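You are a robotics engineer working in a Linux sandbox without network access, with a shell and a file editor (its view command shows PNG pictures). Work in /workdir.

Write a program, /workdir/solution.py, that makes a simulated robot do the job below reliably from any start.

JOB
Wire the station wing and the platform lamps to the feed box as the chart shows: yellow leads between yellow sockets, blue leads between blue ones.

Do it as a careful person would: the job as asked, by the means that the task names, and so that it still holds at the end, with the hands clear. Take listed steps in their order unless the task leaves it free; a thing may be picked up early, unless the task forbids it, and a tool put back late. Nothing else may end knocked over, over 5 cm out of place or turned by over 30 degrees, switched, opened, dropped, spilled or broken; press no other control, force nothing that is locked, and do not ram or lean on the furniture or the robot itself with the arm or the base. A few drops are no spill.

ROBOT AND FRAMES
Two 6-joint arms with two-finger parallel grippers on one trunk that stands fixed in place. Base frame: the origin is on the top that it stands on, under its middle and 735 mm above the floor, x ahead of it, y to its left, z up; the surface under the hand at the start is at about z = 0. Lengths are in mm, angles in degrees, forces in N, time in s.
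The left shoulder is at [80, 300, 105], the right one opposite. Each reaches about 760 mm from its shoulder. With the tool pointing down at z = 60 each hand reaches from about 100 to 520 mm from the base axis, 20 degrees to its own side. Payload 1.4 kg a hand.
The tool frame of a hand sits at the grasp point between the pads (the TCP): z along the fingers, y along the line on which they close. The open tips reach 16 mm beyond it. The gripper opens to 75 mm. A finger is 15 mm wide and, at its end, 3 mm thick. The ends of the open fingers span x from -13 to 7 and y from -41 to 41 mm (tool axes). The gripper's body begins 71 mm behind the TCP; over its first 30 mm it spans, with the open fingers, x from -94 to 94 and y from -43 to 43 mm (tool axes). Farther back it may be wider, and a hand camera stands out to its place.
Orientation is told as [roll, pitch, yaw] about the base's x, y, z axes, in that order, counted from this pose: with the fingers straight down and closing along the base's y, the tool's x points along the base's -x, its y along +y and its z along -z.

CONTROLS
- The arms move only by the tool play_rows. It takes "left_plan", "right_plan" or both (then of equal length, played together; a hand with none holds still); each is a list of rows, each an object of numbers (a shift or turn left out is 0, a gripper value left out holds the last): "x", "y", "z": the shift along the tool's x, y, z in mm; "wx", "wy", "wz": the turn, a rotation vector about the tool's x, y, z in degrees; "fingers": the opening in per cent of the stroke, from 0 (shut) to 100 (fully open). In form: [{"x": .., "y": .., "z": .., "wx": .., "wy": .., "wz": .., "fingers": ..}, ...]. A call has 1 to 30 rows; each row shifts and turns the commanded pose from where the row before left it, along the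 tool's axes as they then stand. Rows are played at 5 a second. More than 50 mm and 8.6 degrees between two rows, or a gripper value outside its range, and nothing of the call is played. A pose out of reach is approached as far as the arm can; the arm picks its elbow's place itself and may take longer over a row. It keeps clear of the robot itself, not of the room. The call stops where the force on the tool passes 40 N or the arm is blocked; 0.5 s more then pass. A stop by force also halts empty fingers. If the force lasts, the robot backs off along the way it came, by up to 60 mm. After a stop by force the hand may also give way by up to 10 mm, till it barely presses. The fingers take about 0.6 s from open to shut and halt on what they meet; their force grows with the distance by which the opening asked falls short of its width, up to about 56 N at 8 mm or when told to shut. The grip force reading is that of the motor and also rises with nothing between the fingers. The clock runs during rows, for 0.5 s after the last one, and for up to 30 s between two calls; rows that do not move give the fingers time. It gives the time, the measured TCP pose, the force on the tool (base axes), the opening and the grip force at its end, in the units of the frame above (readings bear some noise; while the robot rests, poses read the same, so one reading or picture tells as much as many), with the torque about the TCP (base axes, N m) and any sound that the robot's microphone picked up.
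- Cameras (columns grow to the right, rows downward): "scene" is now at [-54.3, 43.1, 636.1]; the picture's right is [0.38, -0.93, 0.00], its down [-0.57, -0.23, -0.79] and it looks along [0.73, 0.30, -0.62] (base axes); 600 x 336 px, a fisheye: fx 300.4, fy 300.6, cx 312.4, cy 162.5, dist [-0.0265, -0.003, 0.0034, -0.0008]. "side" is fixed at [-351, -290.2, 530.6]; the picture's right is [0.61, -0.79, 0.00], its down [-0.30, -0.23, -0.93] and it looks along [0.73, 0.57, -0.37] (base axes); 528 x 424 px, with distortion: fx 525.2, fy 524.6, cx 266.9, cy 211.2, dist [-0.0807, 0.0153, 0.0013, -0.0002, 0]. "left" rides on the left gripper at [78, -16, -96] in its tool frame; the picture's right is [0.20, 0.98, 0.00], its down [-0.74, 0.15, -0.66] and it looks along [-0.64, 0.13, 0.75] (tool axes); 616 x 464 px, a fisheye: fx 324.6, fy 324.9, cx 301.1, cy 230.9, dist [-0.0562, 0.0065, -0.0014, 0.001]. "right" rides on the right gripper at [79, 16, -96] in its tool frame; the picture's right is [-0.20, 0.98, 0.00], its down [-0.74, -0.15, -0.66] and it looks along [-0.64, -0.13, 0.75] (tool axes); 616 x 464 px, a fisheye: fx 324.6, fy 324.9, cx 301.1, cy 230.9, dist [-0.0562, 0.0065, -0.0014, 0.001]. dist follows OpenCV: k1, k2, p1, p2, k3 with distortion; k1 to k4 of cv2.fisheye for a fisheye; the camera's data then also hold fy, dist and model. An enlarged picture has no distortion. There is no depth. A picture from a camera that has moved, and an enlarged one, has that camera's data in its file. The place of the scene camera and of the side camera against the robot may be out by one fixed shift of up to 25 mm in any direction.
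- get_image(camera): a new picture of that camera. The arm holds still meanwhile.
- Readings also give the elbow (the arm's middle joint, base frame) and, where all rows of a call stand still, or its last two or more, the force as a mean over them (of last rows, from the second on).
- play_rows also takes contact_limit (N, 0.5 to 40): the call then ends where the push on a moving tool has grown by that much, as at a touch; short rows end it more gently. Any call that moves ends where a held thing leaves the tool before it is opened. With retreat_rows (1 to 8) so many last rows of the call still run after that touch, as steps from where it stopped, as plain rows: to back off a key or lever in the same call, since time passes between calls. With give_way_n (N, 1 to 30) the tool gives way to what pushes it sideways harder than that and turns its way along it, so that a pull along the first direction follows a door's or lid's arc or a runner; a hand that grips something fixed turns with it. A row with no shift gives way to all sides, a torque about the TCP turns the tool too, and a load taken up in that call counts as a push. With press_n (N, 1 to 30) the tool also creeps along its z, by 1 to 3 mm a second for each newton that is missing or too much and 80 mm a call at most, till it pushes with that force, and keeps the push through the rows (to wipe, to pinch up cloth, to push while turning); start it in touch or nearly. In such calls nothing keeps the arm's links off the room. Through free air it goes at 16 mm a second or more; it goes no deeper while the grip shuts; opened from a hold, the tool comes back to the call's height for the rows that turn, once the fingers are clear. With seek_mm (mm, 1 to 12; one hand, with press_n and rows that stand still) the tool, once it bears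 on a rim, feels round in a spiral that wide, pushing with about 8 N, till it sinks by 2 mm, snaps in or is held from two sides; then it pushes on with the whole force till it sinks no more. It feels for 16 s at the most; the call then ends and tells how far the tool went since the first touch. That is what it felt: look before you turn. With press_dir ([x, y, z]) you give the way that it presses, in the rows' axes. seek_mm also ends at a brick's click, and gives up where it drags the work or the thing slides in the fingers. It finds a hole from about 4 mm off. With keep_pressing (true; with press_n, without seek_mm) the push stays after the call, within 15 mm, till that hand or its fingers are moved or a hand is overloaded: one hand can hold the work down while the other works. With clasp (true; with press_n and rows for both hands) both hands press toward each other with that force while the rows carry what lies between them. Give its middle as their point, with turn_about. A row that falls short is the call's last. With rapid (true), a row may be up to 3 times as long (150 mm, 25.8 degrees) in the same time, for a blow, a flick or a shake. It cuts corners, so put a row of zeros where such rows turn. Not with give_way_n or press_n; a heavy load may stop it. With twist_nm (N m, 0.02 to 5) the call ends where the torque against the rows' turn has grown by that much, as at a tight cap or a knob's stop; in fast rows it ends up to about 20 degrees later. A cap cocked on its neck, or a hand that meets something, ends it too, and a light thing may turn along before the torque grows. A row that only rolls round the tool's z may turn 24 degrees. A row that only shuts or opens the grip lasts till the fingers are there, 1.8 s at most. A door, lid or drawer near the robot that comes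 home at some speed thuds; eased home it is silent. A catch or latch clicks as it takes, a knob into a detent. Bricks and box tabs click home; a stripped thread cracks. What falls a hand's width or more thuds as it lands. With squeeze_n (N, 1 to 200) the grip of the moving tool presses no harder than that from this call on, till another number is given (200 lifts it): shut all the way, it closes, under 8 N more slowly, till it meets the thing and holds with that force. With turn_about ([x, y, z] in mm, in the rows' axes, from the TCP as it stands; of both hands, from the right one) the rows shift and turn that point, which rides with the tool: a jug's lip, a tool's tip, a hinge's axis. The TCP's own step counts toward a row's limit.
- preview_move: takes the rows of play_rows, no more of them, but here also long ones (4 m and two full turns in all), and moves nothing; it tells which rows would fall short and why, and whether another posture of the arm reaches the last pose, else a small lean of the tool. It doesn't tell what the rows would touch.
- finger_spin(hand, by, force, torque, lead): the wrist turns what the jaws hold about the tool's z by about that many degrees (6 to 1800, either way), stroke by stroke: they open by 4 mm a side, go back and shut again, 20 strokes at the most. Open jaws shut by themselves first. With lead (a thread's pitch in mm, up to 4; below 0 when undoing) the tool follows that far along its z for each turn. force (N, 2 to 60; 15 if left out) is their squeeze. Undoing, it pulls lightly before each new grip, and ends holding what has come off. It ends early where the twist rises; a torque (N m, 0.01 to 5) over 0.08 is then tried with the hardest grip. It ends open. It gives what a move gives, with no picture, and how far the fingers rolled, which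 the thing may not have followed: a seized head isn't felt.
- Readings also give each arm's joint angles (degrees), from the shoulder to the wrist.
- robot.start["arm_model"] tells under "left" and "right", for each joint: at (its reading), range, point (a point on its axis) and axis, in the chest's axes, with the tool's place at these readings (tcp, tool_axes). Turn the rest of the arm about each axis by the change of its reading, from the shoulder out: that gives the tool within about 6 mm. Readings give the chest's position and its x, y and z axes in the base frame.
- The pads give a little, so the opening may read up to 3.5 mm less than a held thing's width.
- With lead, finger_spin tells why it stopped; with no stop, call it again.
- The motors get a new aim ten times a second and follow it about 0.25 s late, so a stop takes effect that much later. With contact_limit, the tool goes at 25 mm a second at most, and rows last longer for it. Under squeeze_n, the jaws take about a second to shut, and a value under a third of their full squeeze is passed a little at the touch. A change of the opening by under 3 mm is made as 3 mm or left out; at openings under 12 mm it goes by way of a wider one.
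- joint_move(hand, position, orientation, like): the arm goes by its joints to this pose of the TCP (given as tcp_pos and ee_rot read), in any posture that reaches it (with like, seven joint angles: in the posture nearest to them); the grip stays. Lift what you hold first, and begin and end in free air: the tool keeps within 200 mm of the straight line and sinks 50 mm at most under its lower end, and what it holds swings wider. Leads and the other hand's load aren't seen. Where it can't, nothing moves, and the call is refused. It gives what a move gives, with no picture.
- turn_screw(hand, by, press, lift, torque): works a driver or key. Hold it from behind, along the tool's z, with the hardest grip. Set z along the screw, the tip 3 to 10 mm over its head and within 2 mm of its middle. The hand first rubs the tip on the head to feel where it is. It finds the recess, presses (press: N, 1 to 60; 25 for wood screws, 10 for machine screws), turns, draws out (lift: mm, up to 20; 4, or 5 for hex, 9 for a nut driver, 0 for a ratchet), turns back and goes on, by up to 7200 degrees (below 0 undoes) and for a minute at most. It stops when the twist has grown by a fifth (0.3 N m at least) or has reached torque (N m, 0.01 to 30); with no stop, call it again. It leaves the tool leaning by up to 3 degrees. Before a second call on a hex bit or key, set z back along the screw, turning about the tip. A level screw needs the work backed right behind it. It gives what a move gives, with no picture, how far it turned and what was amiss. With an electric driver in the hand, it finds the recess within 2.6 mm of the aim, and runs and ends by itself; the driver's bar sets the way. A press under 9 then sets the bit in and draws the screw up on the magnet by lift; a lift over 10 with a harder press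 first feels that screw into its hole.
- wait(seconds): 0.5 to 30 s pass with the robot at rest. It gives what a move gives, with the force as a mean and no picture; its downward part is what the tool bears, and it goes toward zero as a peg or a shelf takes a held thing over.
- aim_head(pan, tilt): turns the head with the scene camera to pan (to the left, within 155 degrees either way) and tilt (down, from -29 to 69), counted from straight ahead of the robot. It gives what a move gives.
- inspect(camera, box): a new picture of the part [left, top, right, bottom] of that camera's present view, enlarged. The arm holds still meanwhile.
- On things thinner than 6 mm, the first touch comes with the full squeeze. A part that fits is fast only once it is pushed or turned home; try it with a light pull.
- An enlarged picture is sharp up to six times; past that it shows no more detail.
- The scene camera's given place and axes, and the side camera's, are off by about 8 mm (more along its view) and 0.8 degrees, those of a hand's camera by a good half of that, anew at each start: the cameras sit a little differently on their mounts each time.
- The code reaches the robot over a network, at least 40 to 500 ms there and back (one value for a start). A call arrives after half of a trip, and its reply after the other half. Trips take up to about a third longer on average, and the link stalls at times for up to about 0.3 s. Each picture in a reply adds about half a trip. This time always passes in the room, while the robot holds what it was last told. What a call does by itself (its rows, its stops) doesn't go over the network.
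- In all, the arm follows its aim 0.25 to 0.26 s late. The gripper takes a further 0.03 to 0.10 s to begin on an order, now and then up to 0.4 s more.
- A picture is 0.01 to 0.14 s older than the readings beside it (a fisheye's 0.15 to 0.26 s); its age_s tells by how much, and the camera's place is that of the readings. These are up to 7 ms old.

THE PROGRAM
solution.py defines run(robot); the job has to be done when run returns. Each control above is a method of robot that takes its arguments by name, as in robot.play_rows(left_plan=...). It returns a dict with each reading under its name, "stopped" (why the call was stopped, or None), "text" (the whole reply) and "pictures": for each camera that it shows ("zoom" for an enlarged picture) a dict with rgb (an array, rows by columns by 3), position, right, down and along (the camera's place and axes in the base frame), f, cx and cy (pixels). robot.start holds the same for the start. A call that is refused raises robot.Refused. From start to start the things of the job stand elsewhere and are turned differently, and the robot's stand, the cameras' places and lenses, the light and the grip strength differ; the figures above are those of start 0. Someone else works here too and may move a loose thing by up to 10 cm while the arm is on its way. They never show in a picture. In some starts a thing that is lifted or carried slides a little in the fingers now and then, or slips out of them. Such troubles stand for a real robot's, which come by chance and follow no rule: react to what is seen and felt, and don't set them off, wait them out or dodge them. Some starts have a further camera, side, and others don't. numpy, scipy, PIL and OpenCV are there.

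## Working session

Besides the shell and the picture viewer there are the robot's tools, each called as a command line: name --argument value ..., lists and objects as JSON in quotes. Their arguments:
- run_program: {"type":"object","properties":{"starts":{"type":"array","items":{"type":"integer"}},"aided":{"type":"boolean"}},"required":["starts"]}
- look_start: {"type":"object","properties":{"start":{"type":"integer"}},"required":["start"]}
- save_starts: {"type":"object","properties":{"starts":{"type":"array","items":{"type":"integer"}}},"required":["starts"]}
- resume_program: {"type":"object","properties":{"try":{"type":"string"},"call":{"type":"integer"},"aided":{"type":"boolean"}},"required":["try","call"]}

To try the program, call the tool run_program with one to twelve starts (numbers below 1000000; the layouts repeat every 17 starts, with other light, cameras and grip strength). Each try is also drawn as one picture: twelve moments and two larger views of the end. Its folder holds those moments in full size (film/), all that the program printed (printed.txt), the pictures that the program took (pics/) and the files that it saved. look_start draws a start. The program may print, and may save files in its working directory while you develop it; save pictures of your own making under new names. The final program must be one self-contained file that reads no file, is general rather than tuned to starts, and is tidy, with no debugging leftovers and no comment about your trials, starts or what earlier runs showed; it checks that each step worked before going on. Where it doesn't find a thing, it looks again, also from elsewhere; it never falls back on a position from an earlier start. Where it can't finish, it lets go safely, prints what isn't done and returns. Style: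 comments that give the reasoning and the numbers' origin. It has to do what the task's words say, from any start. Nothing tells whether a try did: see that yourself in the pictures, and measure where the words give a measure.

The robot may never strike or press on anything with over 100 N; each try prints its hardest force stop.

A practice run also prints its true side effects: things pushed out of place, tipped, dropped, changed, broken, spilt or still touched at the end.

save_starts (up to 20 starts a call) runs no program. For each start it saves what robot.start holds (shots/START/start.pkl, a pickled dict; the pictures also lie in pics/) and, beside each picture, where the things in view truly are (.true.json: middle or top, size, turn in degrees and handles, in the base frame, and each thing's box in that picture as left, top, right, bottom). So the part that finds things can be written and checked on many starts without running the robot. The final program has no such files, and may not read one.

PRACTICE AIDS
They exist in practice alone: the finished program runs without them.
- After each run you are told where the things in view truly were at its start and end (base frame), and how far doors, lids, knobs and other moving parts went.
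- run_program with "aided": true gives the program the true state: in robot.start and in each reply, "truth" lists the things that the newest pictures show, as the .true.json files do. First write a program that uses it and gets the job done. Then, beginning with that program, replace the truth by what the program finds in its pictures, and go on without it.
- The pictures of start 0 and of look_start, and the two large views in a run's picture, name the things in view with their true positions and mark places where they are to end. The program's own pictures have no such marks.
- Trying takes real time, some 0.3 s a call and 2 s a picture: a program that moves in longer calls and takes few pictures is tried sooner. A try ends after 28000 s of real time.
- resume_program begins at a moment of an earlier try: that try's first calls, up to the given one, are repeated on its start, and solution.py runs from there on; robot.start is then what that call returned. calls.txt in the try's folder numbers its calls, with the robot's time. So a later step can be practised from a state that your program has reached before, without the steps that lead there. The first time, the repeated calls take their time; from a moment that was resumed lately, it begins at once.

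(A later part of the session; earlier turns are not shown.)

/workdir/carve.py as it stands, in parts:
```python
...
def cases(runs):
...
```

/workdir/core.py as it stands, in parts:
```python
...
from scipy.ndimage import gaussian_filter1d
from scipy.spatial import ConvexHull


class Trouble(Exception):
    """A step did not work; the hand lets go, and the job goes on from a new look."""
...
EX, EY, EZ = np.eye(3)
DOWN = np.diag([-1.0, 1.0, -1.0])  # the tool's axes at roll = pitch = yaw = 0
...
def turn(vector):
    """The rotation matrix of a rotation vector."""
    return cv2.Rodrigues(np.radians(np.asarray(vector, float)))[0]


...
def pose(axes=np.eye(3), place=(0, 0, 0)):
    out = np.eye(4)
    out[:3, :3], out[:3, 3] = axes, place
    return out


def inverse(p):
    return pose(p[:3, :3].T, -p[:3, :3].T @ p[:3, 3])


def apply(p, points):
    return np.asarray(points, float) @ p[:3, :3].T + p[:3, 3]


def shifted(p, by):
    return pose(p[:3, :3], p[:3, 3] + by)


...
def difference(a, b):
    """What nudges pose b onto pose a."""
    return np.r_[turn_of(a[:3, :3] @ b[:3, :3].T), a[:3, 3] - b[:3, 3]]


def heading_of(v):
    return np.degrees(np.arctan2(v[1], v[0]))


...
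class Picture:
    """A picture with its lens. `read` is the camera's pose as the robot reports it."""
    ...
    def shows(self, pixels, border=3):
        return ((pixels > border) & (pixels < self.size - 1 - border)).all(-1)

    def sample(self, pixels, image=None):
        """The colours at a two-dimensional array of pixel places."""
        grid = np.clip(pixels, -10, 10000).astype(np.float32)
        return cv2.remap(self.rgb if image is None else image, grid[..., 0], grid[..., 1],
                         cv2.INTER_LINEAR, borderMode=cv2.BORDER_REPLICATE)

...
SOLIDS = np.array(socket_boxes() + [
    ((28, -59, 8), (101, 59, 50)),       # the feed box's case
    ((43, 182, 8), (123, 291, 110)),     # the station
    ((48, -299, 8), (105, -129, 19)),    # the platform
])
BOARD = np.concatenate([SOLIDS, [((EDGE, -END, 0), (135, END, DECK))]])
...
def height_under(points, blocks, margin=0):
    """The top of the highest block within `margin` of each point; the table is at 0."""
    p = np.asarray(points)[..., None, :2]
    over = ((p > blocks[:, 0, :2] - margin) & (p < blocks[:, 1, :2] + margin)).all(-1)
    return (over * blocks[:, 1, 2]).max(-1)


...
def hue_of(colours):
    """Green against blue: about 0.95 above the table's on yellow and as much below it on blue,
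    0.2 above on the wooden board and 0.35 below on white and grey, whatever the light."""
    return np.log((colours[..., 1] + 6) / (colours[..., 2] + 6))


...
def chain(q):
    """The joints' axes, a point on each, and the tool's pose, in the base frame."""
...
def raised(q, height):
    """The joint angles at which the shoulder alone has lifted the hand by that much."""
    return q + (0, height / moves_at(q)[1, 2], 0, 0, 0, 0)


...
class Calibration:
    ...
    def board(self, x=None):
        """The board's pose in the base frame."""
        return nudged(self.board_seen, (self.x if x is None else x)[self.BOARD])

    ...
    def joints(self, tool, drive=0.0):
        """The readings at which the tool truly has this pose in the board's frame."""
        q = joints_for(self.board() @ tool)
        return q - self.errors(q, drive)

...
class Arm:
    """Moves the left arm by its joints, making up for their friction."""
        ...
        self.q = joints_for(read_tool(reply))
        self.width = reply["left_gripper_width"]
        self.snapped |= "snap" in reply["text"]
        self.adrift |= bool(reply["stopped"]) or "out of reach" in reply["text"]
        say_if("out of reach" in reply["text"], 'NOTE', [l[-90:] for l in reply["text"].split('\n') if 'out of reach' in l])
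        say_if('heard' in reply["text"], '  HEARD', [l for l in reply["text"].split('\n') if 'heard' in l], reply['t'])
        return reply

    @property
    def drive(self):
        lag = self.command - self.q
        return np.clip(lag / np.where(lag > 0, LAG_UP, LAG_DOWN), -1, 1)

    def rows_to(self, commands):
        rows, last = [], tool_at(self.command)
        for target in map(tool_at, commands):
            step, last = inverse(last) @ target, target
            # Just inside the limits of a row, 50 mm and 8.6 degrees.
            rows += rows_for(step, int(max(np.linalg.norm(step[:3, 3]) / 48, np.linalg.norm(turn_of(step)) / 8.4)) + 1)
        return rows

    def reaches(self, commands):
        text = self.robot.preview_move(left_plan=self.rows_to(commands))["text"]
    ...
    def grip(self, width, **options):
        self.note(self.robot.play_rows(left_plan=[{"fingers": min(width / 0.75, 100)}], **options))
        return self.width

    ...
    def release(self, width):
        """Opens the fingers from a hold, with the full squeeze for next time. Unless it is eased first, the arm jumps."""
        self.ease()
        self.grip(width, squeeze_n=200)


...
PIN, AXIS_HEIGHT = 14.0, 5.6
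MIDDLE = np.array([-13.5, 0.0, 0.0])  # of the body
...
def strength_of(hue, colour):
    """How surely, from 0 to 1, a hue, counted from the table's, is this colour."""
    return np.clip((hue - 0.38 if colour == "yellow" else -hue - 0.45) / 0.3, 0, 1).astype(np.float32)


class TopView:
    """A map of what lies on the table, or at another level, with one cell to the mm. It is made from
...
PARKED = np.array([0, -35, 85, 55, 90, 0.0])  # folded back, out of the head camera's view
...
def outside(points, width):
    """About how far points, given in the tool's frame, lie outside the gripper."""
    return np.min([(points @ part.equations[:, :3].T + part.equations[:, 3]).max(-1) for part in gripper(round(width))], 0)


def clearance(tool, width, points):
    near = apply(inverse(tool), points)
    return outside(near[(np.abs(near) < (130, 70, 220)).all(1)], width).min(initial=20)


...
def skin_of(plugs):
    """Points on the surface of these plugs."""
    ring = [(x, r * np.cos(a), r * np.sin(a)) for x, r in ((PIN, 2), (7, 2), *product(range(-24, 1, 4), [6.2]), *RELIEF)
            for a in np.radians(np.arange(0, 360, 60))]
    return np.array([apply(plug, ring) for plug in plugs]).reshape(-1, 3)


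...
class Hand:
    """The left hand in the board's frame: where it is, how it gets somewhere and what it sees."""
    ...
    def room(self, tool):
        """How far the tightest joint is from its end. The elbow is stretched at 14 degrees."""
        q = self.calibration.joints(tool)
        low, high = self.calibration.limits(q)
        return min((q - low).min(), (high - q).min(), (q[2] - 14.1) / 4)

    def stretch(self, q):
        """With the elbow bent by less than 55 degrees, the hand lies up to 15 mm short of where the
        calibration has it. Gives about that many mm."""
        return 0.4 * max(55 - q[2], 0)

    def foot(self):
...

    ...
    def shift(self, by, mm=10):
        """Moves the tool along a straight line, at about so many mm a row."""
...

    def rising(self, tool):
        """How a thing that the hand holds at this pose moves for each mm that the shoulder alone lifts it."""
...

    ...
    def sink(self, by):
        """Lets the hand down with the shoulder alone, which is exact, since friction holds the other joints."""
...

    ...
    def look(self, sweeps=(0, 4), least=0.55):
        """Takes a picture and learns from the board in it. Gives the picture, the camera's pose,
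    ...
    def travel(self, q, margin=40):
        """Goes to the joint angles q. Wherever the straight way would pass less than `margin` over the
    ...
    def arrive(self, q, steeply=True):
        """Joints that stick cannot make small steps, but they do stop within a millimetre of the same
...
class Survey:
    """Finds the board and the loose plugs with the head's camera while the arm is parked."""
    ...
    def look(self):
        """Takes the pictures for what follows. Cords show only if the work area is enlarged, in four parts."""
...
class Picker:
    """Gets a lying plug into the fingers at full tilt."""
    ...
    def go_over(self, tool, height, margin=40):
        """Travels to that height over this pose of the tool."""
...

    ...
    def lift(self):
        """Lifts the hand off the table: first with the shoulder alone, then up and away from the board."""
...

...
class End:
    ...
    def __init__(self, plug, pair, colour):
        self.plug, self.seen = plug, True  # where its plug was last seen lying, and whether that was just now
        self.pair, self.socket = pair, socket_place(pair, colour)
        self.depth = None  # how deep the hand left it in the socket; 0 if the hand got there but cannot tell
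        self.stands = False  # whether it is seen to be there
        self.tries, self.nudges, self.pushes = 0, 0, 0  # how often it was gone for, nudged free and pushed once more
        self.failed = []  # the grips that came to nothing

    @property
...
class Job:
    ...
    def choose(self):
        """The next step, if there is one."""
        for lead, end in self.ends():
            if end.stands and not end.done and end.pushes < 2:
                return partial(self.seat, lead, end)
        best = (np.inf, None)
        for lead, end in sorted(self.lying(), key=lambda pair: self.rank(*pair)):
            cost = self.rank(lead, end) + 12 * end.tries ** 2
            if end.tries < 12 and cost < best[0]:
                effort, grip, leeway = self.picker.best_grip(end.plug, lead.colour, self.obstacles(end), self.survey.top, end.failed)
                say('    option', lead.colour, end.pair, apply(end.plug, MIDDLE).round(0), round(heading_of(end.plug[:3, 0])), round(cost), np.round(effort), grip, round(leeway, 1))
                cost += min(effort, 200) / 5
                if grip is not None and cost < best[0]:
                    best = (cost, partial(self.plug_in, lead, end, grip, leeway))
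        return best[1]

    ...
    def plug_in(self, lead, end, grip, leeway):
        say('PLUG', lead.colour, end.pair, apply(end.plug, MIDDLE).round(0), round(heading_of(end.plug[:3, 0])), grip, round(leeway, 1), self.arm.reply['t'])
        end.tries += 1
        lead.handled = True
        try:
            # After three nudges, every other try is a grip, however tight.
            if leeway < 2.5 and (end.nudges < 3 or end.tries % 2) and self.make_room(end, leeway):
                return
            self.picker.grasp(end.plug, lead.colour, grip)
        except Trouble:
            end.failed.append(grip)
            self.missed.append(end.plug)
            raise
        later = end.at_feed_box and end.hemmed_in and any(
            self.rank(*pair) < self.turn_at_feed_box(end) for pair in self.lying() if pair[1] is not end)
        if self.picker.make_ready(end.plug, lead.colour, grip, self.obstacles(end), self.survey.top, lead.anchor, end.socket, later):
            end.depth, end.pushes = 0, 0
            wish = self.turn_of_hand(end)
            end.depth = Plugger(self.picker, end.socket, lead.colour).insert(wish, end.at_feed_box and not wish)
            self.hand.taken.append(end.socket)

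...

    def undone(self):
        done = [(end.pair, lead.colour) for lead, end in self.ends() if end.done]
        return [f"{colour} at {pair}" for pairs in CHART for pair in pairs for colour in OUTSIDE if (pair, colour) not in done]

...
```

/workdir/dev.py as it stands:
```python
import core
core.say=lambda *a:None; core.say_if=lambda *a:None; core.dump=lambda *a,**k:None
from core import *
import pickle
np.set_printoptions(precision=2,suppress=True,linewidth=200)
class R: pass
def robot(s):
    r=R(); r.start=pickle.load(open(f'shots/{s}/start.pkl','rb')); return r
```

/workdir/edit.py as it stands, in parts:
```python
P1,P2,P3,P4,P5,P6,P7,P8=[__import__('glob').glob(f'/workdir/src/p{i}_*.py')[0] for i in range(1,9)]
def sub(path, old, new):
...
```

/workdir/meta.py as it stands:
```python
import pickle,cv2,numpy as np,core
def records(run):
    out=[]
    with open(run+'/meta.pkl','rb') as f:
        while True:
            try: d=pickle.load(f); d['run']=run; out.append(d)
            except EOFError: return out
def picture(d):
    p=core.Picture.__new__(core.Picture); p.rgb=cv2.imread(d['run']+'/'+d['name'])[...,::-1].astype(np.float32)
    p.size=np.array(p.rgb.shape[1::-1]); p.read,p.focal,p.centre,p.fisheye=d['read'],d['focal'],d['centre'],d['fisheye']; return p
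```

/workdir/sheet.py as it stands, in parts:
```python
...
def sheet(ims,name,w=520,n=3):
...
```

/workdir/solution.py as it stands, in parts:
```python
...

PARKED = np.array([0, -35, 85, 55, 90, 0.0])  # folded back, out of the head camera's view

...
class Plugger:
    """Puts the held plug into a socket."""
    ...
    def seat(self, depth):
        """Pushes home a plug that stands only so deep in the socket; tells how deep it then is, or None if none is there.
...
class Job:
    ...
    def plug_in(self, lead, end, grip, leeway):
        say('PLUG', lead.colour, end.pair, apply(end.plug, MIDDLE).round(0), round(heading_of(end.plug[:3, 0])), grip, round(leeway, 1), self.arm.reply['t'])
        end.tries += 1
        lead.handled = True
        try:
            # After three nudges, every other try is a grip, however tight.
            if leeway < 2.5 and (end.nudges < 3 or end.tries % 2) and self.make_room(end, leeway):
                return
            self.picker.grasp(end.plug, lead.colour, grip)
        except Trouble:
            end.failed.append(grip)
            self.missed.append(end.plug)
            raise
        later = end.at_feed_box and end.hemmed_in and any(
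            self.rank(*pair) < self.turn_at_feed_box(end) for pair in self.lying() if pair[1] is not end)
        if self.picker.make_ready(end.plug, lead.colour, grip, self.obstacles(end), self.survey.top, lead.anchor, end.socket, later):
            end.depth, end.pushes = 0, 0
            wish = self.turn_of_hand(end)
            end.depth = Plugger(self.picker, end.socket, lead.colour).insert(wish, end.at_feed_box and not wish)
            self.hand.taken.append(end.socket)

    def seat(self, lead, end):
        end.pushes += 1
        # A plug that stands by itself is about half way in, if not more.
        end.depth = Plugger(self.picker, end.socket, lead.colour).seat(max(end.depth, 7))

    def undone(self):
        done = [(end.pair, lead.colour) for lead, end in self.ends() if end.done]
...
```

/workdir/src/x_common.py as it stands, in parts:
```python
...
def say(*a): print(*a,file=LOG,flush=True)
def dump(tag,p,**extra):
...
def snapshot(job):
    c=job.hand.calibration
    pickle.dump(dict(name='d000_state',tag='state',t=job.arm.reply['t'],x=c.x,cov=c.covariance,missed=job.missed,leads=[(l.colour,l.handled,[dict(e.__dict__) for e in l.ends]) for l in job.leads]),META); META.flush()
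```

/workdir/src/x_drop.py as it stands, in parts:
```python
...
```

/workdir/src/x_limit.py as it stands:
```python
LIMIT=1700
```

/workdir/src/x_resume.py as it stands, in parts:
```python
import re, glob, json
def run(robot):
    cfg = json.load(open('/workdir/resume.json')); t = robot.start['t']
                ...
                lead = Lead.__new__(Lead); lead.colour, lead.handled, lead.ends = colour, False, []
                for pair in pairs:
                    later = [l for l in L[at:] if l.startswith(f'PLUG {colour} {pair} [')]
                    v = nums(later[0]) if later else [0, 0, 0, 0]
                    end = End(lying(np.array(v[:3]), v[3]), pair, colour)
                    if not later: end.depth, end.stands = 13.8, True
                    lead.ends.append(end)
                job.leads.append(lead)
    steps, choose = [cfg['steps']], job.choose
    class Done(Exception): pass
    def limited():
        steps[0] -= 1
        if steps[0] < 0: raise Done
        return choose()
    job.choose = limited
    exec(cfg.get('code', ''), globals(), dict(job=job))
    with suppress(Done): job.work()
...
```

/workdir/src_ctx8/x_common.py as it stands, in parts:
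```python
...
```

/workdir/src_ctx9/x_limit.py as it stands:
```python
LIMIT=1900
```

```bash
cd /workdir && rm -rf src_ctx10 && cp -r src src_ctx10 && cat > src/p7_xcord.py <<'EOF'


# ---------------------------------------------------------------- fetching a plug by its cord
# A plug that slips from the fingers over the board lands on the boxes or between them at any angle, or hangs
# in the air. It is lifted off by whatever can be got of it or its cord, and laid on the table again.

JAW = 28.0  # 12 mm of play beside a cord, whose place in the air is known to 5 mm


class Fetcher:
    def __init__(self, picker, survey, colour, place):
        self.picker, self.hand, self.arm, self.calibration = picker, picker.hand, picker.arm, picker.calibration
        self.survey, self.colour, self.place = survey, colour, place

    def views(self):
        """Pictures from the hand, with the camera's poses: steep ones from either side, and a low one."""
        hand, middle = self.hand, self.place * (1, 1, 0) + (-25, 0, 20)
        self.arm.grip(75)
        for aside, least in ((-45, 0), (45, 0), (0, 40)):
            # The middle is then 300 mm from the camera, and 22 degrees to the side of the fingers.
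            tools = [pose(turn((heading_of(middle - hand.foot()) + aside) * EZ) @ turn(-tilt * EY) @ DOWN, middle)
                     @ pose(place=(34, -12, -182)) for tilt in range(least, 50, 5)]
            tool = next((tool for tool in tools if hand.room(tool) > 6), None)
            if tool is not None and hand.travel(self.calibration.joints(tool), 60):
                picture, camera, _ = hand.look()
                dump('fish', picture, camera=camera)
                yield picture, camera

    def in_space(self, mask, colour, views):
        """Where the things of this colour are that the head sees in these cells of its map, at 2 mm apart:
        on each line of sight at the height where the hand's pictures have most of that colour."""
        cells, eye = self.survey.top.points[::2, ::2][mask[::2, ::2]], self.survey.camera[:3, 3]
        cells = cells[np.linalg.norm((cells - self.place)[:, :2], axis=1) < 230]
        if not len(cells):
            return cells
        points = cells[:, None] + (eye - cells)[:, None] * (np.arange(-3.6, 124, 2) / (eye[2] - AXIS_HEIGHT))[:, None]
        votes = np.zeros(points.shape[:2])
        for picture, camera in views:
            table = TopView([picture], camera, self.place - 150, self.place + 150).table_hue
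            strength = cv2.GaussianBlur(strength_of(hue_of(picture.rgb) - table, colour), (0, 0), 1.2)
            pixels = picture.pixels(camera, points)
            votes += picture.sample(pixels, strength) * picture.shows(pixels)
        # Neighbours vote together, which outvotes other cords that happen to cross a line of sight.
        near = cdist(cells, cells) < 7
        votes = near @ (votes * (points[..., 2] > height_under(points, BOARD, -2))) / near.sum(1)[:, None]
        return points[np.arange(len(cells)), votes.argmax(1)][votes.max(1) > 1]

    def grips(self, own, foreign, tried):
        """The poses in which the fingers would straddle these points and as few others as can be, with their costs."""
        hand, solid = self.hand, np.r_[self.hand.scenery, skin_of(map(standing, self.hand.taken))]
        tips = np.array(list(product((7, -8), (-JAW / 2 - 3, 0, JAW / 2 + 3), [16])))
        for point in own[np.unique(own // 12, axis=0, return_index=True)[1]]:
            near = own[np.linalg.norm(own - point, axis=1) < 14]
            middle = near.mean(0)
            along = np.linalg.svd(near - middle, full_matrices=False)[2][0]
            # A cord has 20 points in these 28 mm. The nearer the plug it is taken, the less of it is dragged about.
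            cost = (4 * max(16 - len(near), 0) + 0.4 * np.linalg.norm(middle - self.place)
                    + sum(30 for old in tried if np.linalg.norm(old - middle) < 25))
            for heading, tilt in product(range(0, 360, 20), (0, 20, 40)):
                axes = turn(heading * EZ) @ turn(-tilt * EY) @ DOWN
                if len(near) < 8 or abs(along @ axes[:, 1]) > 0.35 or abs(along @ axes[:, 2]) > 0.85:
                    continue
                ends = apply(pose(axes, middle), tips)
                short = max((height_under(ends, BOARD, 2) - ends[:, 2]).max(), 0)
                tool = pose(axes, middle + short * EZ)
                if short < 16 and hand.room(tool) > 3 and hand.room(shifted(tool, 60 * EZ)) > 0:
                    struck, caught = apply(inverse(tool), own), apply(inverse(tool), foreign)
                    caught[:, 1] = np.maximum(np.abs(caught[:, 1]) - JAW / 2, 0)
                    risk = (outside(struck, JAW) < 2).sum() + 3 * (outside(caught, 0) < 4).sum()
                    leeway = clearance(tool, JAW, solid[solid[:, 2] > middle[2]])
                    yield (cost + risk + 6 * max(4 - leeway, 0) ** 1.5 + short + tilt / 4
                           + 2 * hand.stretch(self.calibration.joints(tool))), tool

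    def fetch(self, before, tried):
        """Takes hold of the lead near the place, and lays its plug down in front of the board. Its cord is the one
        of its colour that is not on the map `before`, if there is one. Adds where it took hold to `tried`."""
        arm, hand, top = self.arm, self.hand, self.survey.top
        dump('fish0', self.survey.wide, camera=self.survey.camera, place=self.place, taken=hand.taken, colour=self.colour, before=before and np.packbits(before.colour[self.colour] > 0.3), now={c: np.packbits(s > 0.5) for c, s in top.colour.items()})
        views, masks = list(self.views()), {colour: strength > 0.5 for colour, strength in top.colour.items()}
        # The hand may have brushed the other cords by some mm.
        new = masks[self.colour] & (cv2.dilate(before.colour[self.colour], np.ones((9, 9))) < 0.3 if before else True)
        own = self.in_space(new, self.colour, views)
        foreign = np.concatenate([self.in_space(mask & ~new, colour, views) for colour, mask in masks.items()])
        cost, tool = min(self.grips(own, foreign, tried), key=lambda option: option[0], default=(np.inf, None))
        say('  FETCH', len(own), len(foreign), np.round(cost), tool is not None and (tool[:3, 3].round(0), round(heading_of(-tool[:3, 0])), round(np.degrees(np.arccos(-tool[2, 2])))))
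        dump('fish1', self.survey.wide, own=own, foreign=foreign, tool=tool)
        if cost > 200:
            raise Trouble("there is no hold on the cord")
        tried.append(tool[:3, 3])
        arm.grip(JAW)
        self.picker.go_over(tool, 70)
        hand.look()
        hand.shift((tool - hand.tool())[:3, 3] + 10 * hand.rising(tool))
        hand.arrive(raised(self.calibration.joints(tool), 10))
        hand.sink(13)
        say('  at', difference(hand.tool(), tool).round(1), arm.reply['left_contact_force'])
        dump('fished', hand.picture())
        # So light a grip lets a cord that is caught slide, before it pulls a plug out or tears.
        arm.grip(0, squeeze_n=5)
        say('  grip', arm.width)
        # The plug dangles clear of the arching cords, and is then trailed along the table towards its lead's other end.
        _, y, z = tool[:3, 3]
        hand.shift((min(z + 160, 230) - z) * EZ - 20 * EX, 20)
        dump('lifted', hand.picture())
        for aside, height in ((0, 190), (50, 90), (120, 30)):
            hand.shift((-150, y - aside * np.sign(self.place[1]), height) - hand.tool()[:3, 3], 20)
        dump('laid', hand.picture())
        arm.release(45)
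        self.picker.lift()
EOF
python3 - <<'EOF'
from edit import *
sub(P1,"from scipy.spatial import ConvexHull\n","from scipy.spatial import ConvexHull\nfrom scipy.spatial.distance import cdist\n")
sub(P8,"""        self.failed = []  # the grips that came to nothing
""","""        self.failed = []  # the grips that came to nothing where it lies now
        self.before = None  # the head's map from before it was last lifted
        self.carried = False  # whether it was then taken to the socket
        self.fetched = []  # the places at which its cord was taken hold of
""")
sub(P8,"""    @property
    def at_feed_box(self):""","""    @property
    def astray(self):
        \"\"\"Whether its plug was lost at the socket, or lies where the fingers do not get it.\"\"\"
        return not self.stands and len(self.fetched) < 6 and (self.carried and not self.seen or len(self.failed) > 2)

    @property
    def at_feed_box(self):""")
sub(P8,"""                return partial(self.seat, lead, end)
""","""                return partial(self.seat, lead, end)
            if end.astray:
                return partial(self.fetch, lead, end)
""")
sub(P8,"""        later = end.at_feed_box and""","""        end.failed, end.before, end.carried = [], self.survey.top, False
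        later = end.at_feed_box and""")
sub(P8,"end.depth, end.pushes = 0, 0\n","end.depth, end.pushes, end.carried = 0, 0, True\n")
sub(P8,"""    def undone(self):""","""    def fetch(self, lead, end):
        say('PLUG fetch', lead.colour, end.pair, end.seen, self.arm.reply['t'])
        carried, end.carried, end.failed, lead.handled = end.carried, False, [], True
        place = apply(end.plug, MIDDLE) if end.seen else end.socket
        Fetcher(self.picker, self.survey, lead.colour, place).fetch(end.before, end.fetched)
        end.carried = carried

    def undone(self):""")
EOF
python3 - <<'EOF'
import re
s=open('/workdir/src/x_common.py').read()
s=s.replace("[dict(e.__dict__) for e in l.ends]","[{k:v for k,v in e.__dict__.items() if k!='before'} for e in l.ends]")
open('/workdir/src/x_common.py','w').write(s)
s=open('/workdir/src/x_resume.py').read()
s=s.replace("    steps, choose =","""    for lead, end in job.ends():
        went = [i for i, l in enumerate(L[:at]) if l.startswith(f'PLUG {lead.colour} {end.pair} [') and any(x.startswith('  SOCKET') for x in takewhile(lambda x: not x.startswith('PLUG'), L[i + 1:]))]
        if went:
            n = [l.split()[1] for l in L[:went[-1]] if l.endswith(' survey')][-1]; r = next(r for r in recs if r['name'] == f'd{int(n):03d}_survey.jpg')
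            p = Picture.__new__(Picture); p.rgb = cv2.imread(f'/workdir/runs/{d}/' + r['name'])[..., ::-1].astype(np.float32)
            p.size, p.read, p.focal, p.centre, p.fisheye = np.array(p.rgb.shape[1::-1]), r['read'], r['focal'], r['centre'], r['fisheye']
            end.before, end.carried = TopView([p], r['camera'], *Survey.AREA), end.depth is not None
    steps, choose =""").replace("import re, glob, json","import re, glob, json\nfrom itertools import takewhile")
open('/workdir/src/x_resume.py','w').write(s)
EOF
echo '{"runs":["035_start136","035_start148","035_start139","035_start137"],"steps":2}' > resume.json
python3 build.py src/x_common.py src/x_limit.py src/x_resume.py; python3 - <<'EOF'
# offline check of the grip search
from carve import *
import types
C=list(cases(['036_start136','037_start148']))
refs={0:('035_start136',115,'blue'),2:('035_start136',69,'yellow'),3:('035_start148',129,'yellow'),4:('035_start148',39,'yellow')}
import re
for i,(d,n,colour) in refs.items():
    c=C[i]; recs=meta.records('runs/'+d); r=[r for r in recs if r['tag']=='survey' and int(r['name'][1:4])<n][-1]
    before=TopView([meta.picture(r)],r['camera'],*Survey.AREA)
    b=[float(v) for v in re.findall(r'-?\d+\.?\d*(?:e-?\d+)?',next(l for l in open('runs/'+d+'/log.txt') if l.startswith('board')))]
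    rb=robot(0); arm=Arm(rb); hand=Hand(rb,arm,pose(turn(b[3]*EZ),b[:3])); hand.calibration.x=[r for r in recs if r['tag']=='state'][3]['x']; hand.taken=c['taken']
    sv=Survey(rb); sv.camera=c['views'][0][1]; sv.top=top=TopView(*c['views'][0],*Survey.AREA)
    f=Fetcher(Picker(hand),sv,colour,c['place']*(0,1,0)+(0,0,40)); views=[(p[0],cam) for p,cam in c['views'][1:]]
    t=time.time(); masks={k:s>0.5 for k,s in top.colour.items()}
    new=masks[colour]&(cv2.dilate(before.colour[colour],np.ones((9,9)))<0.3)
    own=f.in_space(new,colour,views); foreign=np.concatenate([f.in_space(m&~new,k,views) for k,m in masks.items()])
    G=sorted(f.grips(own,foreign,[]),key=lambda g:g[0]); print(c['name'],len(own),len(foreign),len(G),round(time.time()-t,1))
    for cost,tool in G[:1]+G[5:6]+G[20:21]: print('   ',round(cost),tool[:3,3].round(0),round(heading_of(-tool[:3,0])),round(np.degrees(np.arccos(-tool[2,2]))))
EOF
```

```text
036136d002 691 917 389 1.5
    23 [ 17. -94.  57.] 0 20
    24 [ 21. -92.  57.] 40 20
    29 [ 21. -92.  57.] 20 40
036136d010 398 818 430 1.4
    28 [ -61. -227.   20.] 120 0
    46 [ -73. -210.   17.] -80 40
    58 [ -97. -151.   16.] -60 0
037148d002 417 973 242 1.0
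    13 [25. 99. 60.] 120 0
    14 [28. 98. 62.] 140 0
    23 [ 24. 101.  57.] -20 40
037148d006 197 647 148 0.8
    66 [ -3. -61.  73.] 40 40
    75 [ -3. -61.  73.] -80 40
    88 [-55. -44.  37.] 20 20
```

```bash
cd /workdir && python3 - <<'EOF'
from edit import *
P='src/p7_xcord.py'
sub(P,"""            cost = (4 * max(16 - len(near), 0) + 0.4 * np.linalg.norm(middle - self.place)
                    + sum(30 for old in tried if np.linalg.norm(old - middle) < 25))
""","""            cost = (4 * max(16 - len(near), 0) + 0.4 * np.linalg.norm(middle - self.place)
                    + sum(30 for old in tried if np.linalg.norm(old - middle) < 25)
                    + sum(200 for socket in hand.taken if np.linalg.norm((socket - middle)[:2]) < 10))
""")
EOF
python3 build.py src/x_common.py src/x_limit.py src/x_resume.py
```

```text
(no output)
```

resume_program --try "035_start148" --call 606

```text
start 148: the program ran to its end; ended at 970 s after 81 calls; force stops 0; side effects: none; picture: runs/038_start148/film.png
truly, at the start (base frame, mm): yellow lead middle [148.0, 565.0, 2.0]; yellow plug middle [185.0, 415.0, 6.0], turned -158.0 degrees; yellow plug middle [222.0, 430.0, 6.0], turned -158.0 degrees; yellow lead middle [280.0, 206.0, 3.0]; yellow plug middle [313.0, 348.0, 6.0], turned 167.0 degrees; yellow plug middle [348.0, 351.0, 6.0], turned 164.0 degrees; blue lead middle [326.0, 648.0, 2.0]; blue plug middle [294.0, 497.0, 6.0], turned 175.0 degrees; blue plug middle [333.0, 493.0, 6.0], turned 175.0 degrees; blue lead middle [282.0, 183.0, 3.0]; blue plug middle [209.0, 321.0, 6.0], turned -166.0 degrees; blue plug middle [249.0, 332.0, 6.0], turned -162.0 degrees
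truly, at the end (base frame, mm): yellow lead middle [371.0, 497.0, 49.0]; yellow plug middle [411.0, 319.0, 52.0], turned 130.0 degrees; yellow plug middle [411.0, 612.0, 52.0], turned 91.0 degrees; yellow lead middle [329.0, 268.0, 8.0]; yellow plug middle [322.0, 304.0, 6.0], turned 108.0 degrees; yellow plug middle [448.0, 146.0, 15.0], turned 157.0 degrees; blue lead middle [371.0, 476.0, 39.0]; blue plug middle [409.0, 244.0, 26.0], turned 171.0 degrees; blue lead middle [395.0, 263.0, 54.0]; blue plug middle [411.0, 441.0, 52.0], turned -91.0 degrees; blue plug middle [411.0, 148.0, 52.0], turned -91.0 degrees; scatter jar middle [703.0, 271.0, 396.0], turned -93.0 degrees; scatter jar middle [703.0, 377.0, 396.0], turned -84.0 degrees; model goods van middle [702.0, 323.0, 527.0], turned 90.0 degrees; scatter jar middle [703.0, 165.0, 396.0], turned -102.0 degrees; model goods van middle [702.0, 185.0, 527.0], turned 88.0 degrees
```

```bash
cd /workdir && grep -v "~\|survey\|  look" runs/038_start148/log.txt | cut -c1-150; cat > fs.py <<'EOF'
import sys
from dev import *
import meta
from sheet import sheet
# fs.py W RUN... : per fetch: survey before (cropped), fished, lifted, laid, survey after
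ims=[]
def rect(r,y0):
    p=meta.picture(r); g=np.stack(np.meshgrid(np.arange(y0+260,y0-260,-1.),np.arange(130,-260,-1.)),-1)[...,::-1]
    return p.sample(p.pixels(r['camera'],np.concatenate([g,np.full(g.shape[:2]+(1,),20.)],-1))).clip(0,255)
for a in sys.argv[2:]:
    d,*sel=a.split(':'); R=meta.records('runs/'+d); k=0
    for i,r in enumerate(R):
        if r['tag']=='fish0':
            k+=1
            if sel and str(k) not in sel[0].split(','): continue
            j=next((j for j in range(i,len(R)) if R[j]['tag']=='survey'),None); b=[x for x in R[:i] if x['tag']=='survey'][-1]; y0=r['place'][1]*0.6
            got={x['tag']:x for x in R[i:j]}; im=np.ascontiguousarray(rect(b,y0)); f=got.get('fish1')
            if f is not None and f['tool'] is not None:
                eye=b['camera'][:3,3]; t=f['tool'][:3,3]; t=eye+(t-eye)*(20-eye[2])/(t[2]-eye[2]); cv2.circle(im,(int(y0+260-t[1]),int(130-t[0])),9,(255,0,0),2)
            ims.append((f"{d[-3:]} {k} {r['colour'][0]}",im))
            for t in ('fished','lifted','laid'): ims.append((t,meta.picture(got[t]).rgb if t in got else np.zeros((30,40,3))))
            ims.append(('after',rect(R[j],y0) if j else np.zeros((30,40,3))))
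sheet(ims,'v/a.png',int(sys.argv[1]),5)
EOF
python3 fs.py 380 038_start148
```

```text
NOTE anchored [0. 0. 0. 0. 0. 0.] [-0.11 -0.12 -0.17  0.09 -0.21 -0.05]
  STANDS 197.8 0.71
  STANDS 94.95 0.0
  STANDS -197.8 0.0
NOTE unseen blue WING
NOTE unseen yellow LAMPS
NOTE unseen yellow PLATFORM
PLUG fetch yellow LAMPS False 849.6
   # 2 fish0
   # 3 fish
   # 4 fish
   # 5 fish
  FETCH 573 1585 14.0 (array([28., 98., 61.]), 140, 0)
   # 6 fish1
  at [-0.  -0.5  0.1 -0.4  2.5 -0.8] [-0.7, 0.2, 1.3]
   # 7 fished
  grip 11.0
   # 8 lifted
   # 9 laid
  STANDS 94.95 0.0
  STANDS -197.8 0.0
NOTE unseen blue WING
NOTE unseen yellow PLATFORM
PLUG fetch yellow PLATFORM False 909.4
   # 11 fish0
   # 12 fish
   # 13 fish
   # 14 fish
  FETCH 390 887 57.0 (array([ -90., -111.,   16.]), 20, 0)
   # 15 fish1
  at [-0.1 -0.3 -0.1  1.8  1.8 -1.7] [0.6, 1.1, 5.4]
   # 16 fished
  grip 1.6
   # 17 lifted
   # 18 laid
  STANDS 197.8 0.0
  STANDS 231.8 0.18
  STANDS 94.95 0.0
  STANDS -197.8 0.0
NOTE unseen blue STATION WING
NOTE unseen blue WING
NOTE unseen yellow STATION WING
NOTE unseen yellow PLATFORM
FINAL [('Sb', 13.2), ('Wb', 0.0), ('Lb', 13.7), ('Pb', 13.7), ('Sy', 14.0), ('Wy', 13.2), ('Ly', 0.0), ('Py', 0.0)]
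```

View /workdir/v/a.png

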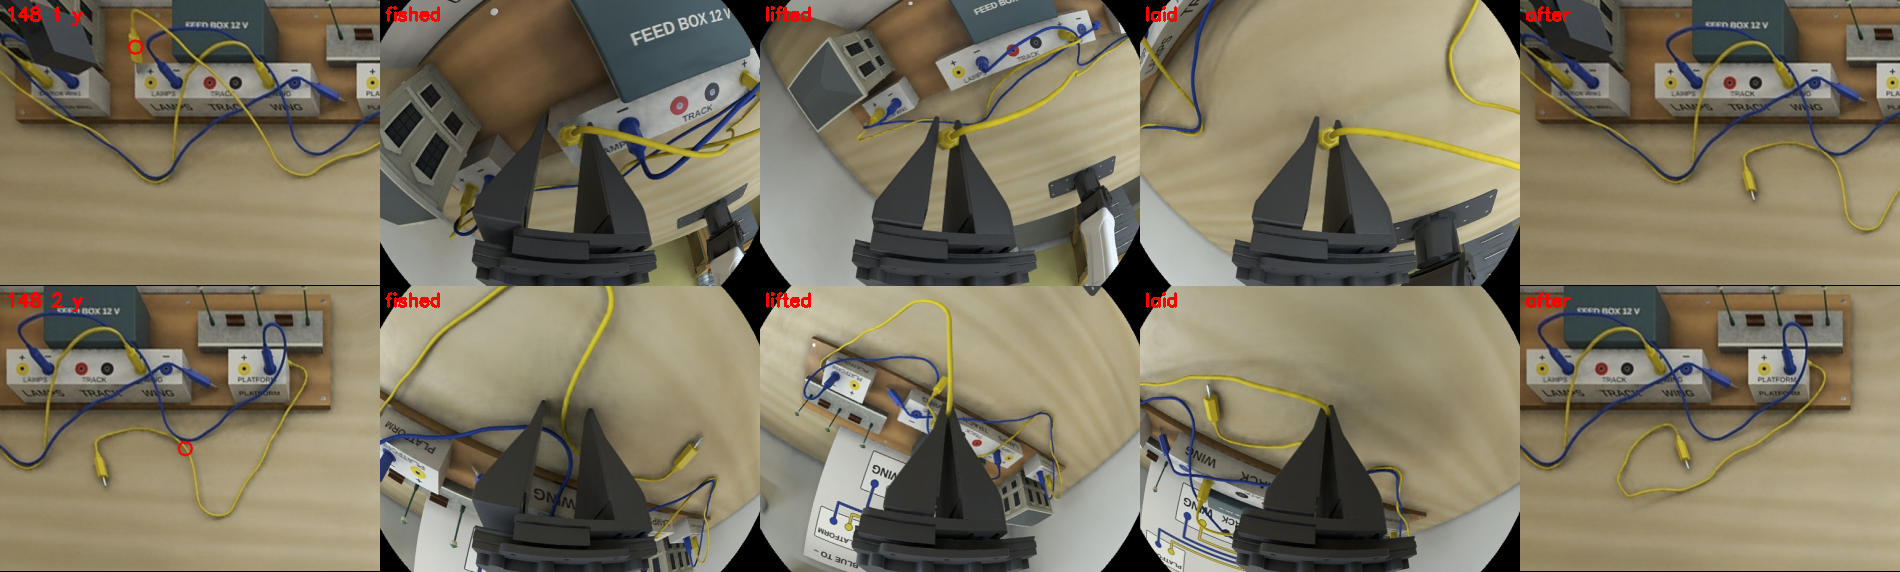

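```bash
cd /workdir && grep -c "NOTE search" runs/031_start*/log.txt | tr '\n' ' '; grep -h "STANDS" runs/031_start14[08]/log.txt | sort | uniq -c | head; cat > f3.py <<'EOF'
import sys
from dev import *
import meta
from sheet import sheet
ims=[]
for a in sys.argv[1:]:
    d,k=a.split(':'); R=meta.records('runs/'+d); i=[i for i,r in enumerate(R) if r['tag']=='fish0'][int(k)-1]; place=R[i]['place']
    f=next(r for r in R[i:] if r['tag']=='fish1'); im=np.zeros((460,460,3),np.uint8)
    for P,cc in ((f['foreign'],(60,80,160)),(f['own'],(255,255,255)),([] if f['tool'] is None else [f['tool'][:3,3]],(255,0,0))):
        for p in P: cv2.circle(im,(int(230-(p[1]-place[1])),int(270-p[0])),1+3*(cc[1]==0),cc,-1); cv2.circle(im,(int(230-(p[1]-place[1])),int(140-p[2])),1+3*(cc[1]==0),cc,-1)
    for (x0,y0,z0),(x1,y1,z1) in SOLIDS: cv2.rectangle(im,(int(230-y0+place[1]),int(270-x0)),(int(230-y1+place[1]),int(270-x1)),(0,110,0))
    ims.append((a[-5:],im)); V=[r for r in R[i+1:i+4] if r['tag']=='fish']
    ims+=[('',meta.picture(r).rgb) for r in V]+[('',np.zeros((30,40,3)))]*(3-len(V))
sheet(ims,'v/a.png',440,4)
EOF
python3 f3.py 038_start148:2
python3 - <<'EOF'
from dev import *
for sw in (0,-20,-40,20):
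    q=PARKED+(sw,0,0,0,0,0); a,p,t=chain(q); print(sw,p[2].round(),p[3].round(),t[:3,3].round())
EOF
```

```text
runs/031_start136/log.txt:0 runs/031_start137/log.txt:0 runs/031_start138/log.txt:3 runs/031_start139/log.txt:0 runs/031_start140/log.txt:0 runs/031_start141/log.txt:0 runs/031_start144/log.txt:3 runs/031_start145/log.txt:0 runs/031_start147/log.txt:3 runs/031_start148/log.txt:1 runs/031_start149/log.txt:7 runs/031_start151/log.txt:0       1   STANDS -231.8 0.46
      2   STANDS -231.8 0.57
      1   STANDS -60.95 0.37
      1   STANDS -60.95 0.46
      2   STANDS -60.95 0.57
      1   STANDS -60.95 0.66
      5   STANDS 197.8 0.0
      1   STANDS 197.8 0.02
      1   STANDS 197.8 0.25
      1   STANDS 197.8 0.64
0 [-71. 300. 321.] [ 78. 300. 525.] [298. 300. 420.]
-20 [-63. 255. 321.] [ 77. 306. 525.] [284. 382. 420.]
-40 [-41. 216. 321.] [ 74. 311. 525.] [243. 453. 420.]
20 [-63. 345. 321.] [ 77. 294. 525.] [284. 218. 420.]
```

View /workdir/v/a.png

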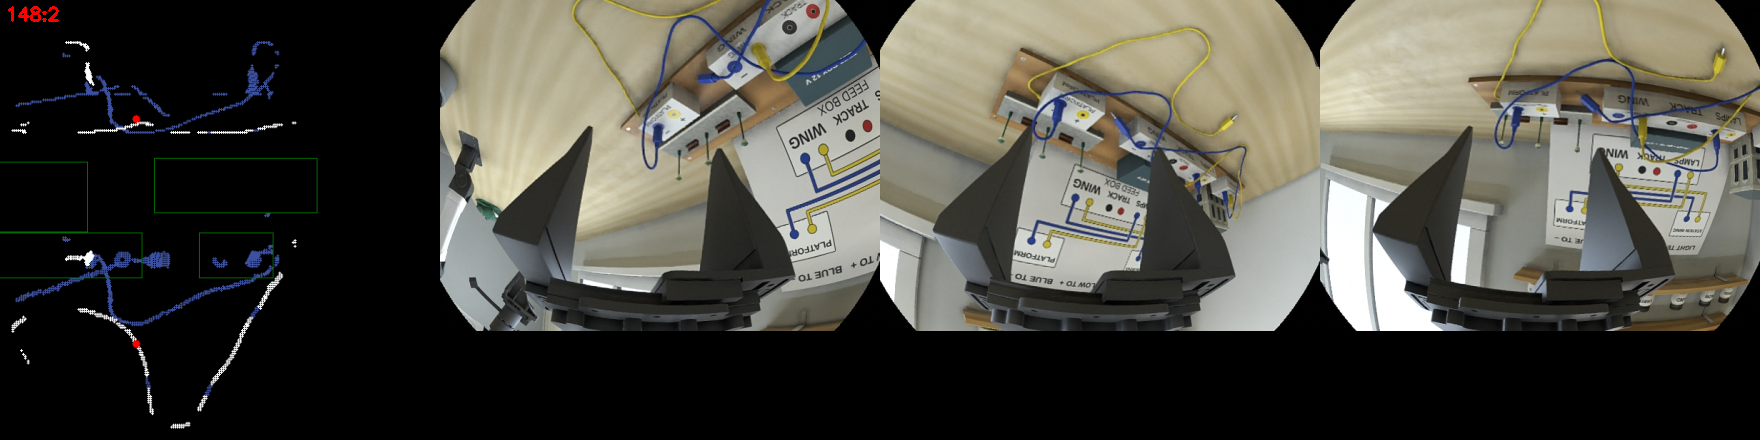

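```bash
cd /workdir && python3 - <<'EOF'
from dev import *
import glob,re,meta
L={}
for d in sorted(glob.glob('runs/0[23]*_start*')):
    try: l=next(l for l in open(d+'/log.txt') if l.startswith('board'))
    except Exception: continue
    b=[float(v) for v in re.findall(r'-?\d+\.?\d*(?:e-?\d+)?',l)]
    L[int(d.split('start')[1])%17]=pose(turn(b[3]*EZ),b[:3])
eye=np.array([-50,45,636.])
G=np.array(list(product(range(-280,31,30),range(-300,301,30),[20])),float)
for q in ([0,-35,85,55,90,0],[0,-35,85,25,90,0],[0,-35,75,25,90,0],[0,-40,75,20,90,0],[0,-35,70,20,90,0],[-15,-35,75,25,90,0]):
    q=np.array(q,float); a,p,t=chain(q); out=[]
    for k,B in sorted(L.items()):
        S=apply(B,G); R=eye+(S-eye)[:,None]*np.linspace(0.1,0.9,60)[:,None]
        h=outside(apply(inverse(t),R.reshape(-1,3)),22).reshape(len(S),-1).min(1)<15
        for u,v in ((p[2],p[3]),(p[3],p[4])):
            w=np.clip((R-u)@(v-u)/((v-u)@(v-u)),0,1); h|=(np.linalg.norm(R-u-w[...,None]*(v-u),axis=-1).min(1)<50)
        out.append(int(h.sum()))
    print(q,t[:3,3].round(),p[3].round(),out)
EOF
```

```text
[  0. -35.  85.  55.  90.   0.] [298. 300. 420.] [ 78. 300. 525.] [13, 12, 19, 15, 42, 15, 17, 0, 14, 15, 13, 42, 15, 16, 0]
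[  0. -35.  85.  25.  90.   0.] [321. 300. 544.] [ 78. 300. 525.] [0, 0, 0, 1, 15, 0, 0, 0, 0, 0, 0, 10, 0, 0, 0]
[  0. -35.  75.  25.  90.   0.] [276. 300. 609.] [ 40. 300. 548.] [0, 0, 0, 0, 5, 0, 0, 0, 0, 0, 0, 2, 0, 0, 0]
[  0. -40.  75.  20.  90.   0.] [224. 300. 644.] [  2. 300. 542.] [0, 0, 0, 0, 0, 0, 0, 0, 0, 0, 0, 0, 0, 0, 0]
[  0. -35.  70.  20.  90.   0.] [242. 300. 658.] [ 20. 300. 556.] [0, 0, 0, 0, 2, 0, 0, 0, 0, 0, 0, 0, 0, 0, 0]
[-15. -35.  75.  25.  90.   0.] [269. 356. 609.] [ 41. 295. 548.] [0, 0, 0, 0, 12, 0, 0, 0, 0, 0, 0, 7, 0, 0, 0]
```

```bash
cd /workdir && python3 - <<'EOF'
from edit import *
P='src/p7_xcord.py'
sub(P5,"PARKED = np.array([0, -35, 85, 55, 90, 0.0])  # folded back, out of the head camera's view","PARKED = np.array([0, -35, 75, 25, 90, 0.0])  # leaning back and raised, over the head camera's lines of sight")
sub(P1,"from scipy.spatial import ConvexHull\n","from scipy.sparse.csgraph import dijkstra\nfrom scipy.spatial import ConvexHull\n")
sub(P,"""        for point in own[np.unique(own // 12, axis=0, return_index=True)[1]]:
""","""        # The nearer the plug the cord is taken, the less of it is dragged about. So the way from the place is
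        # measured along the cord; a jump, from the place or across a part that is not seen, counts threefold.
        points = np.r_[[self.place], own[np.unique(own // 12, axis=0, return_index=True)[1]]]
        steps = cdist(points, points)
        ways = dijkstra(np.maximum(steps, 3 * steps - 40), indices=0)
        for point, way in zip(points[1:], ways[1:]):
""")
sub(P,"""            # A cord has 20 points in these 28 mm. The nearer the plug it is taken, the less of it is dragged about.
            cost = (4 * max(16 - len(near), 0) + 0.4 * np.linalg.norm(middle - self.place)
""","""            # A cord has 20 points in these 28 mm.
            cost = (4 * max(16 - len(near), 0) + 0.3 * way
""")
sub(P8,"""        self.carried = False  # whether it was then taken to the socket
""","""        self.lost = False  # whether it was then taken to the socket, and did not go in
""")
sub(P8,"(self.carried and not self.seen or","(self.lost and not self.seen or")
sub(P8,"end.failed, end.before, end.carried = [], self.survey.top, False","end.failed, end.before, end.lost = [], self.survey.top, False")
sub(P8,"end.depth, end.pushes, end.carried = 0, 0, True\n","end.depth, end.pushes, end.lost = 0, 0, True\n")
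sub(P8,"""            self.hand.taken.append(end.socket)
""","""            end.lost = False
""")
sub(P8,"""        end.depth = Plugger(self.picker, end.socket, lead.colour).seat(max(end.depth, 7))
""","""        end.depth = Plugger(self.picker, end.socket, lead.colour).seat(max(end.depth, 7))
        end.lost = not end.done
""")
sub(P8,"carried, end.carried, end.failed, lead.handled = end.carried, False, [], True","lost, end.lost, end.failed, lead.handled = end.lost, False, [], True")
sub(P8,"end.carried = carried","end.lost = lost")
sub('src/x_resume.py',"end.before, end.carried = TopView([p], r['camera'], *Survey.AREA), end.depth is not None","end.before = TopView([p], r['camera'], *Survey.AREA); end.lost = end.depth == 0")
sub('src/x_drop.py',"0.45","0.3")
EOF
echo "LIMIT=2200" > src/x_limit.py; python3 build.py src/x_common.py src/x_limit.py src/x_drop.py; python3 -c "import ast;ast.parse(open('/workdir/solution.py').read())"
```

```text
(no output)
```

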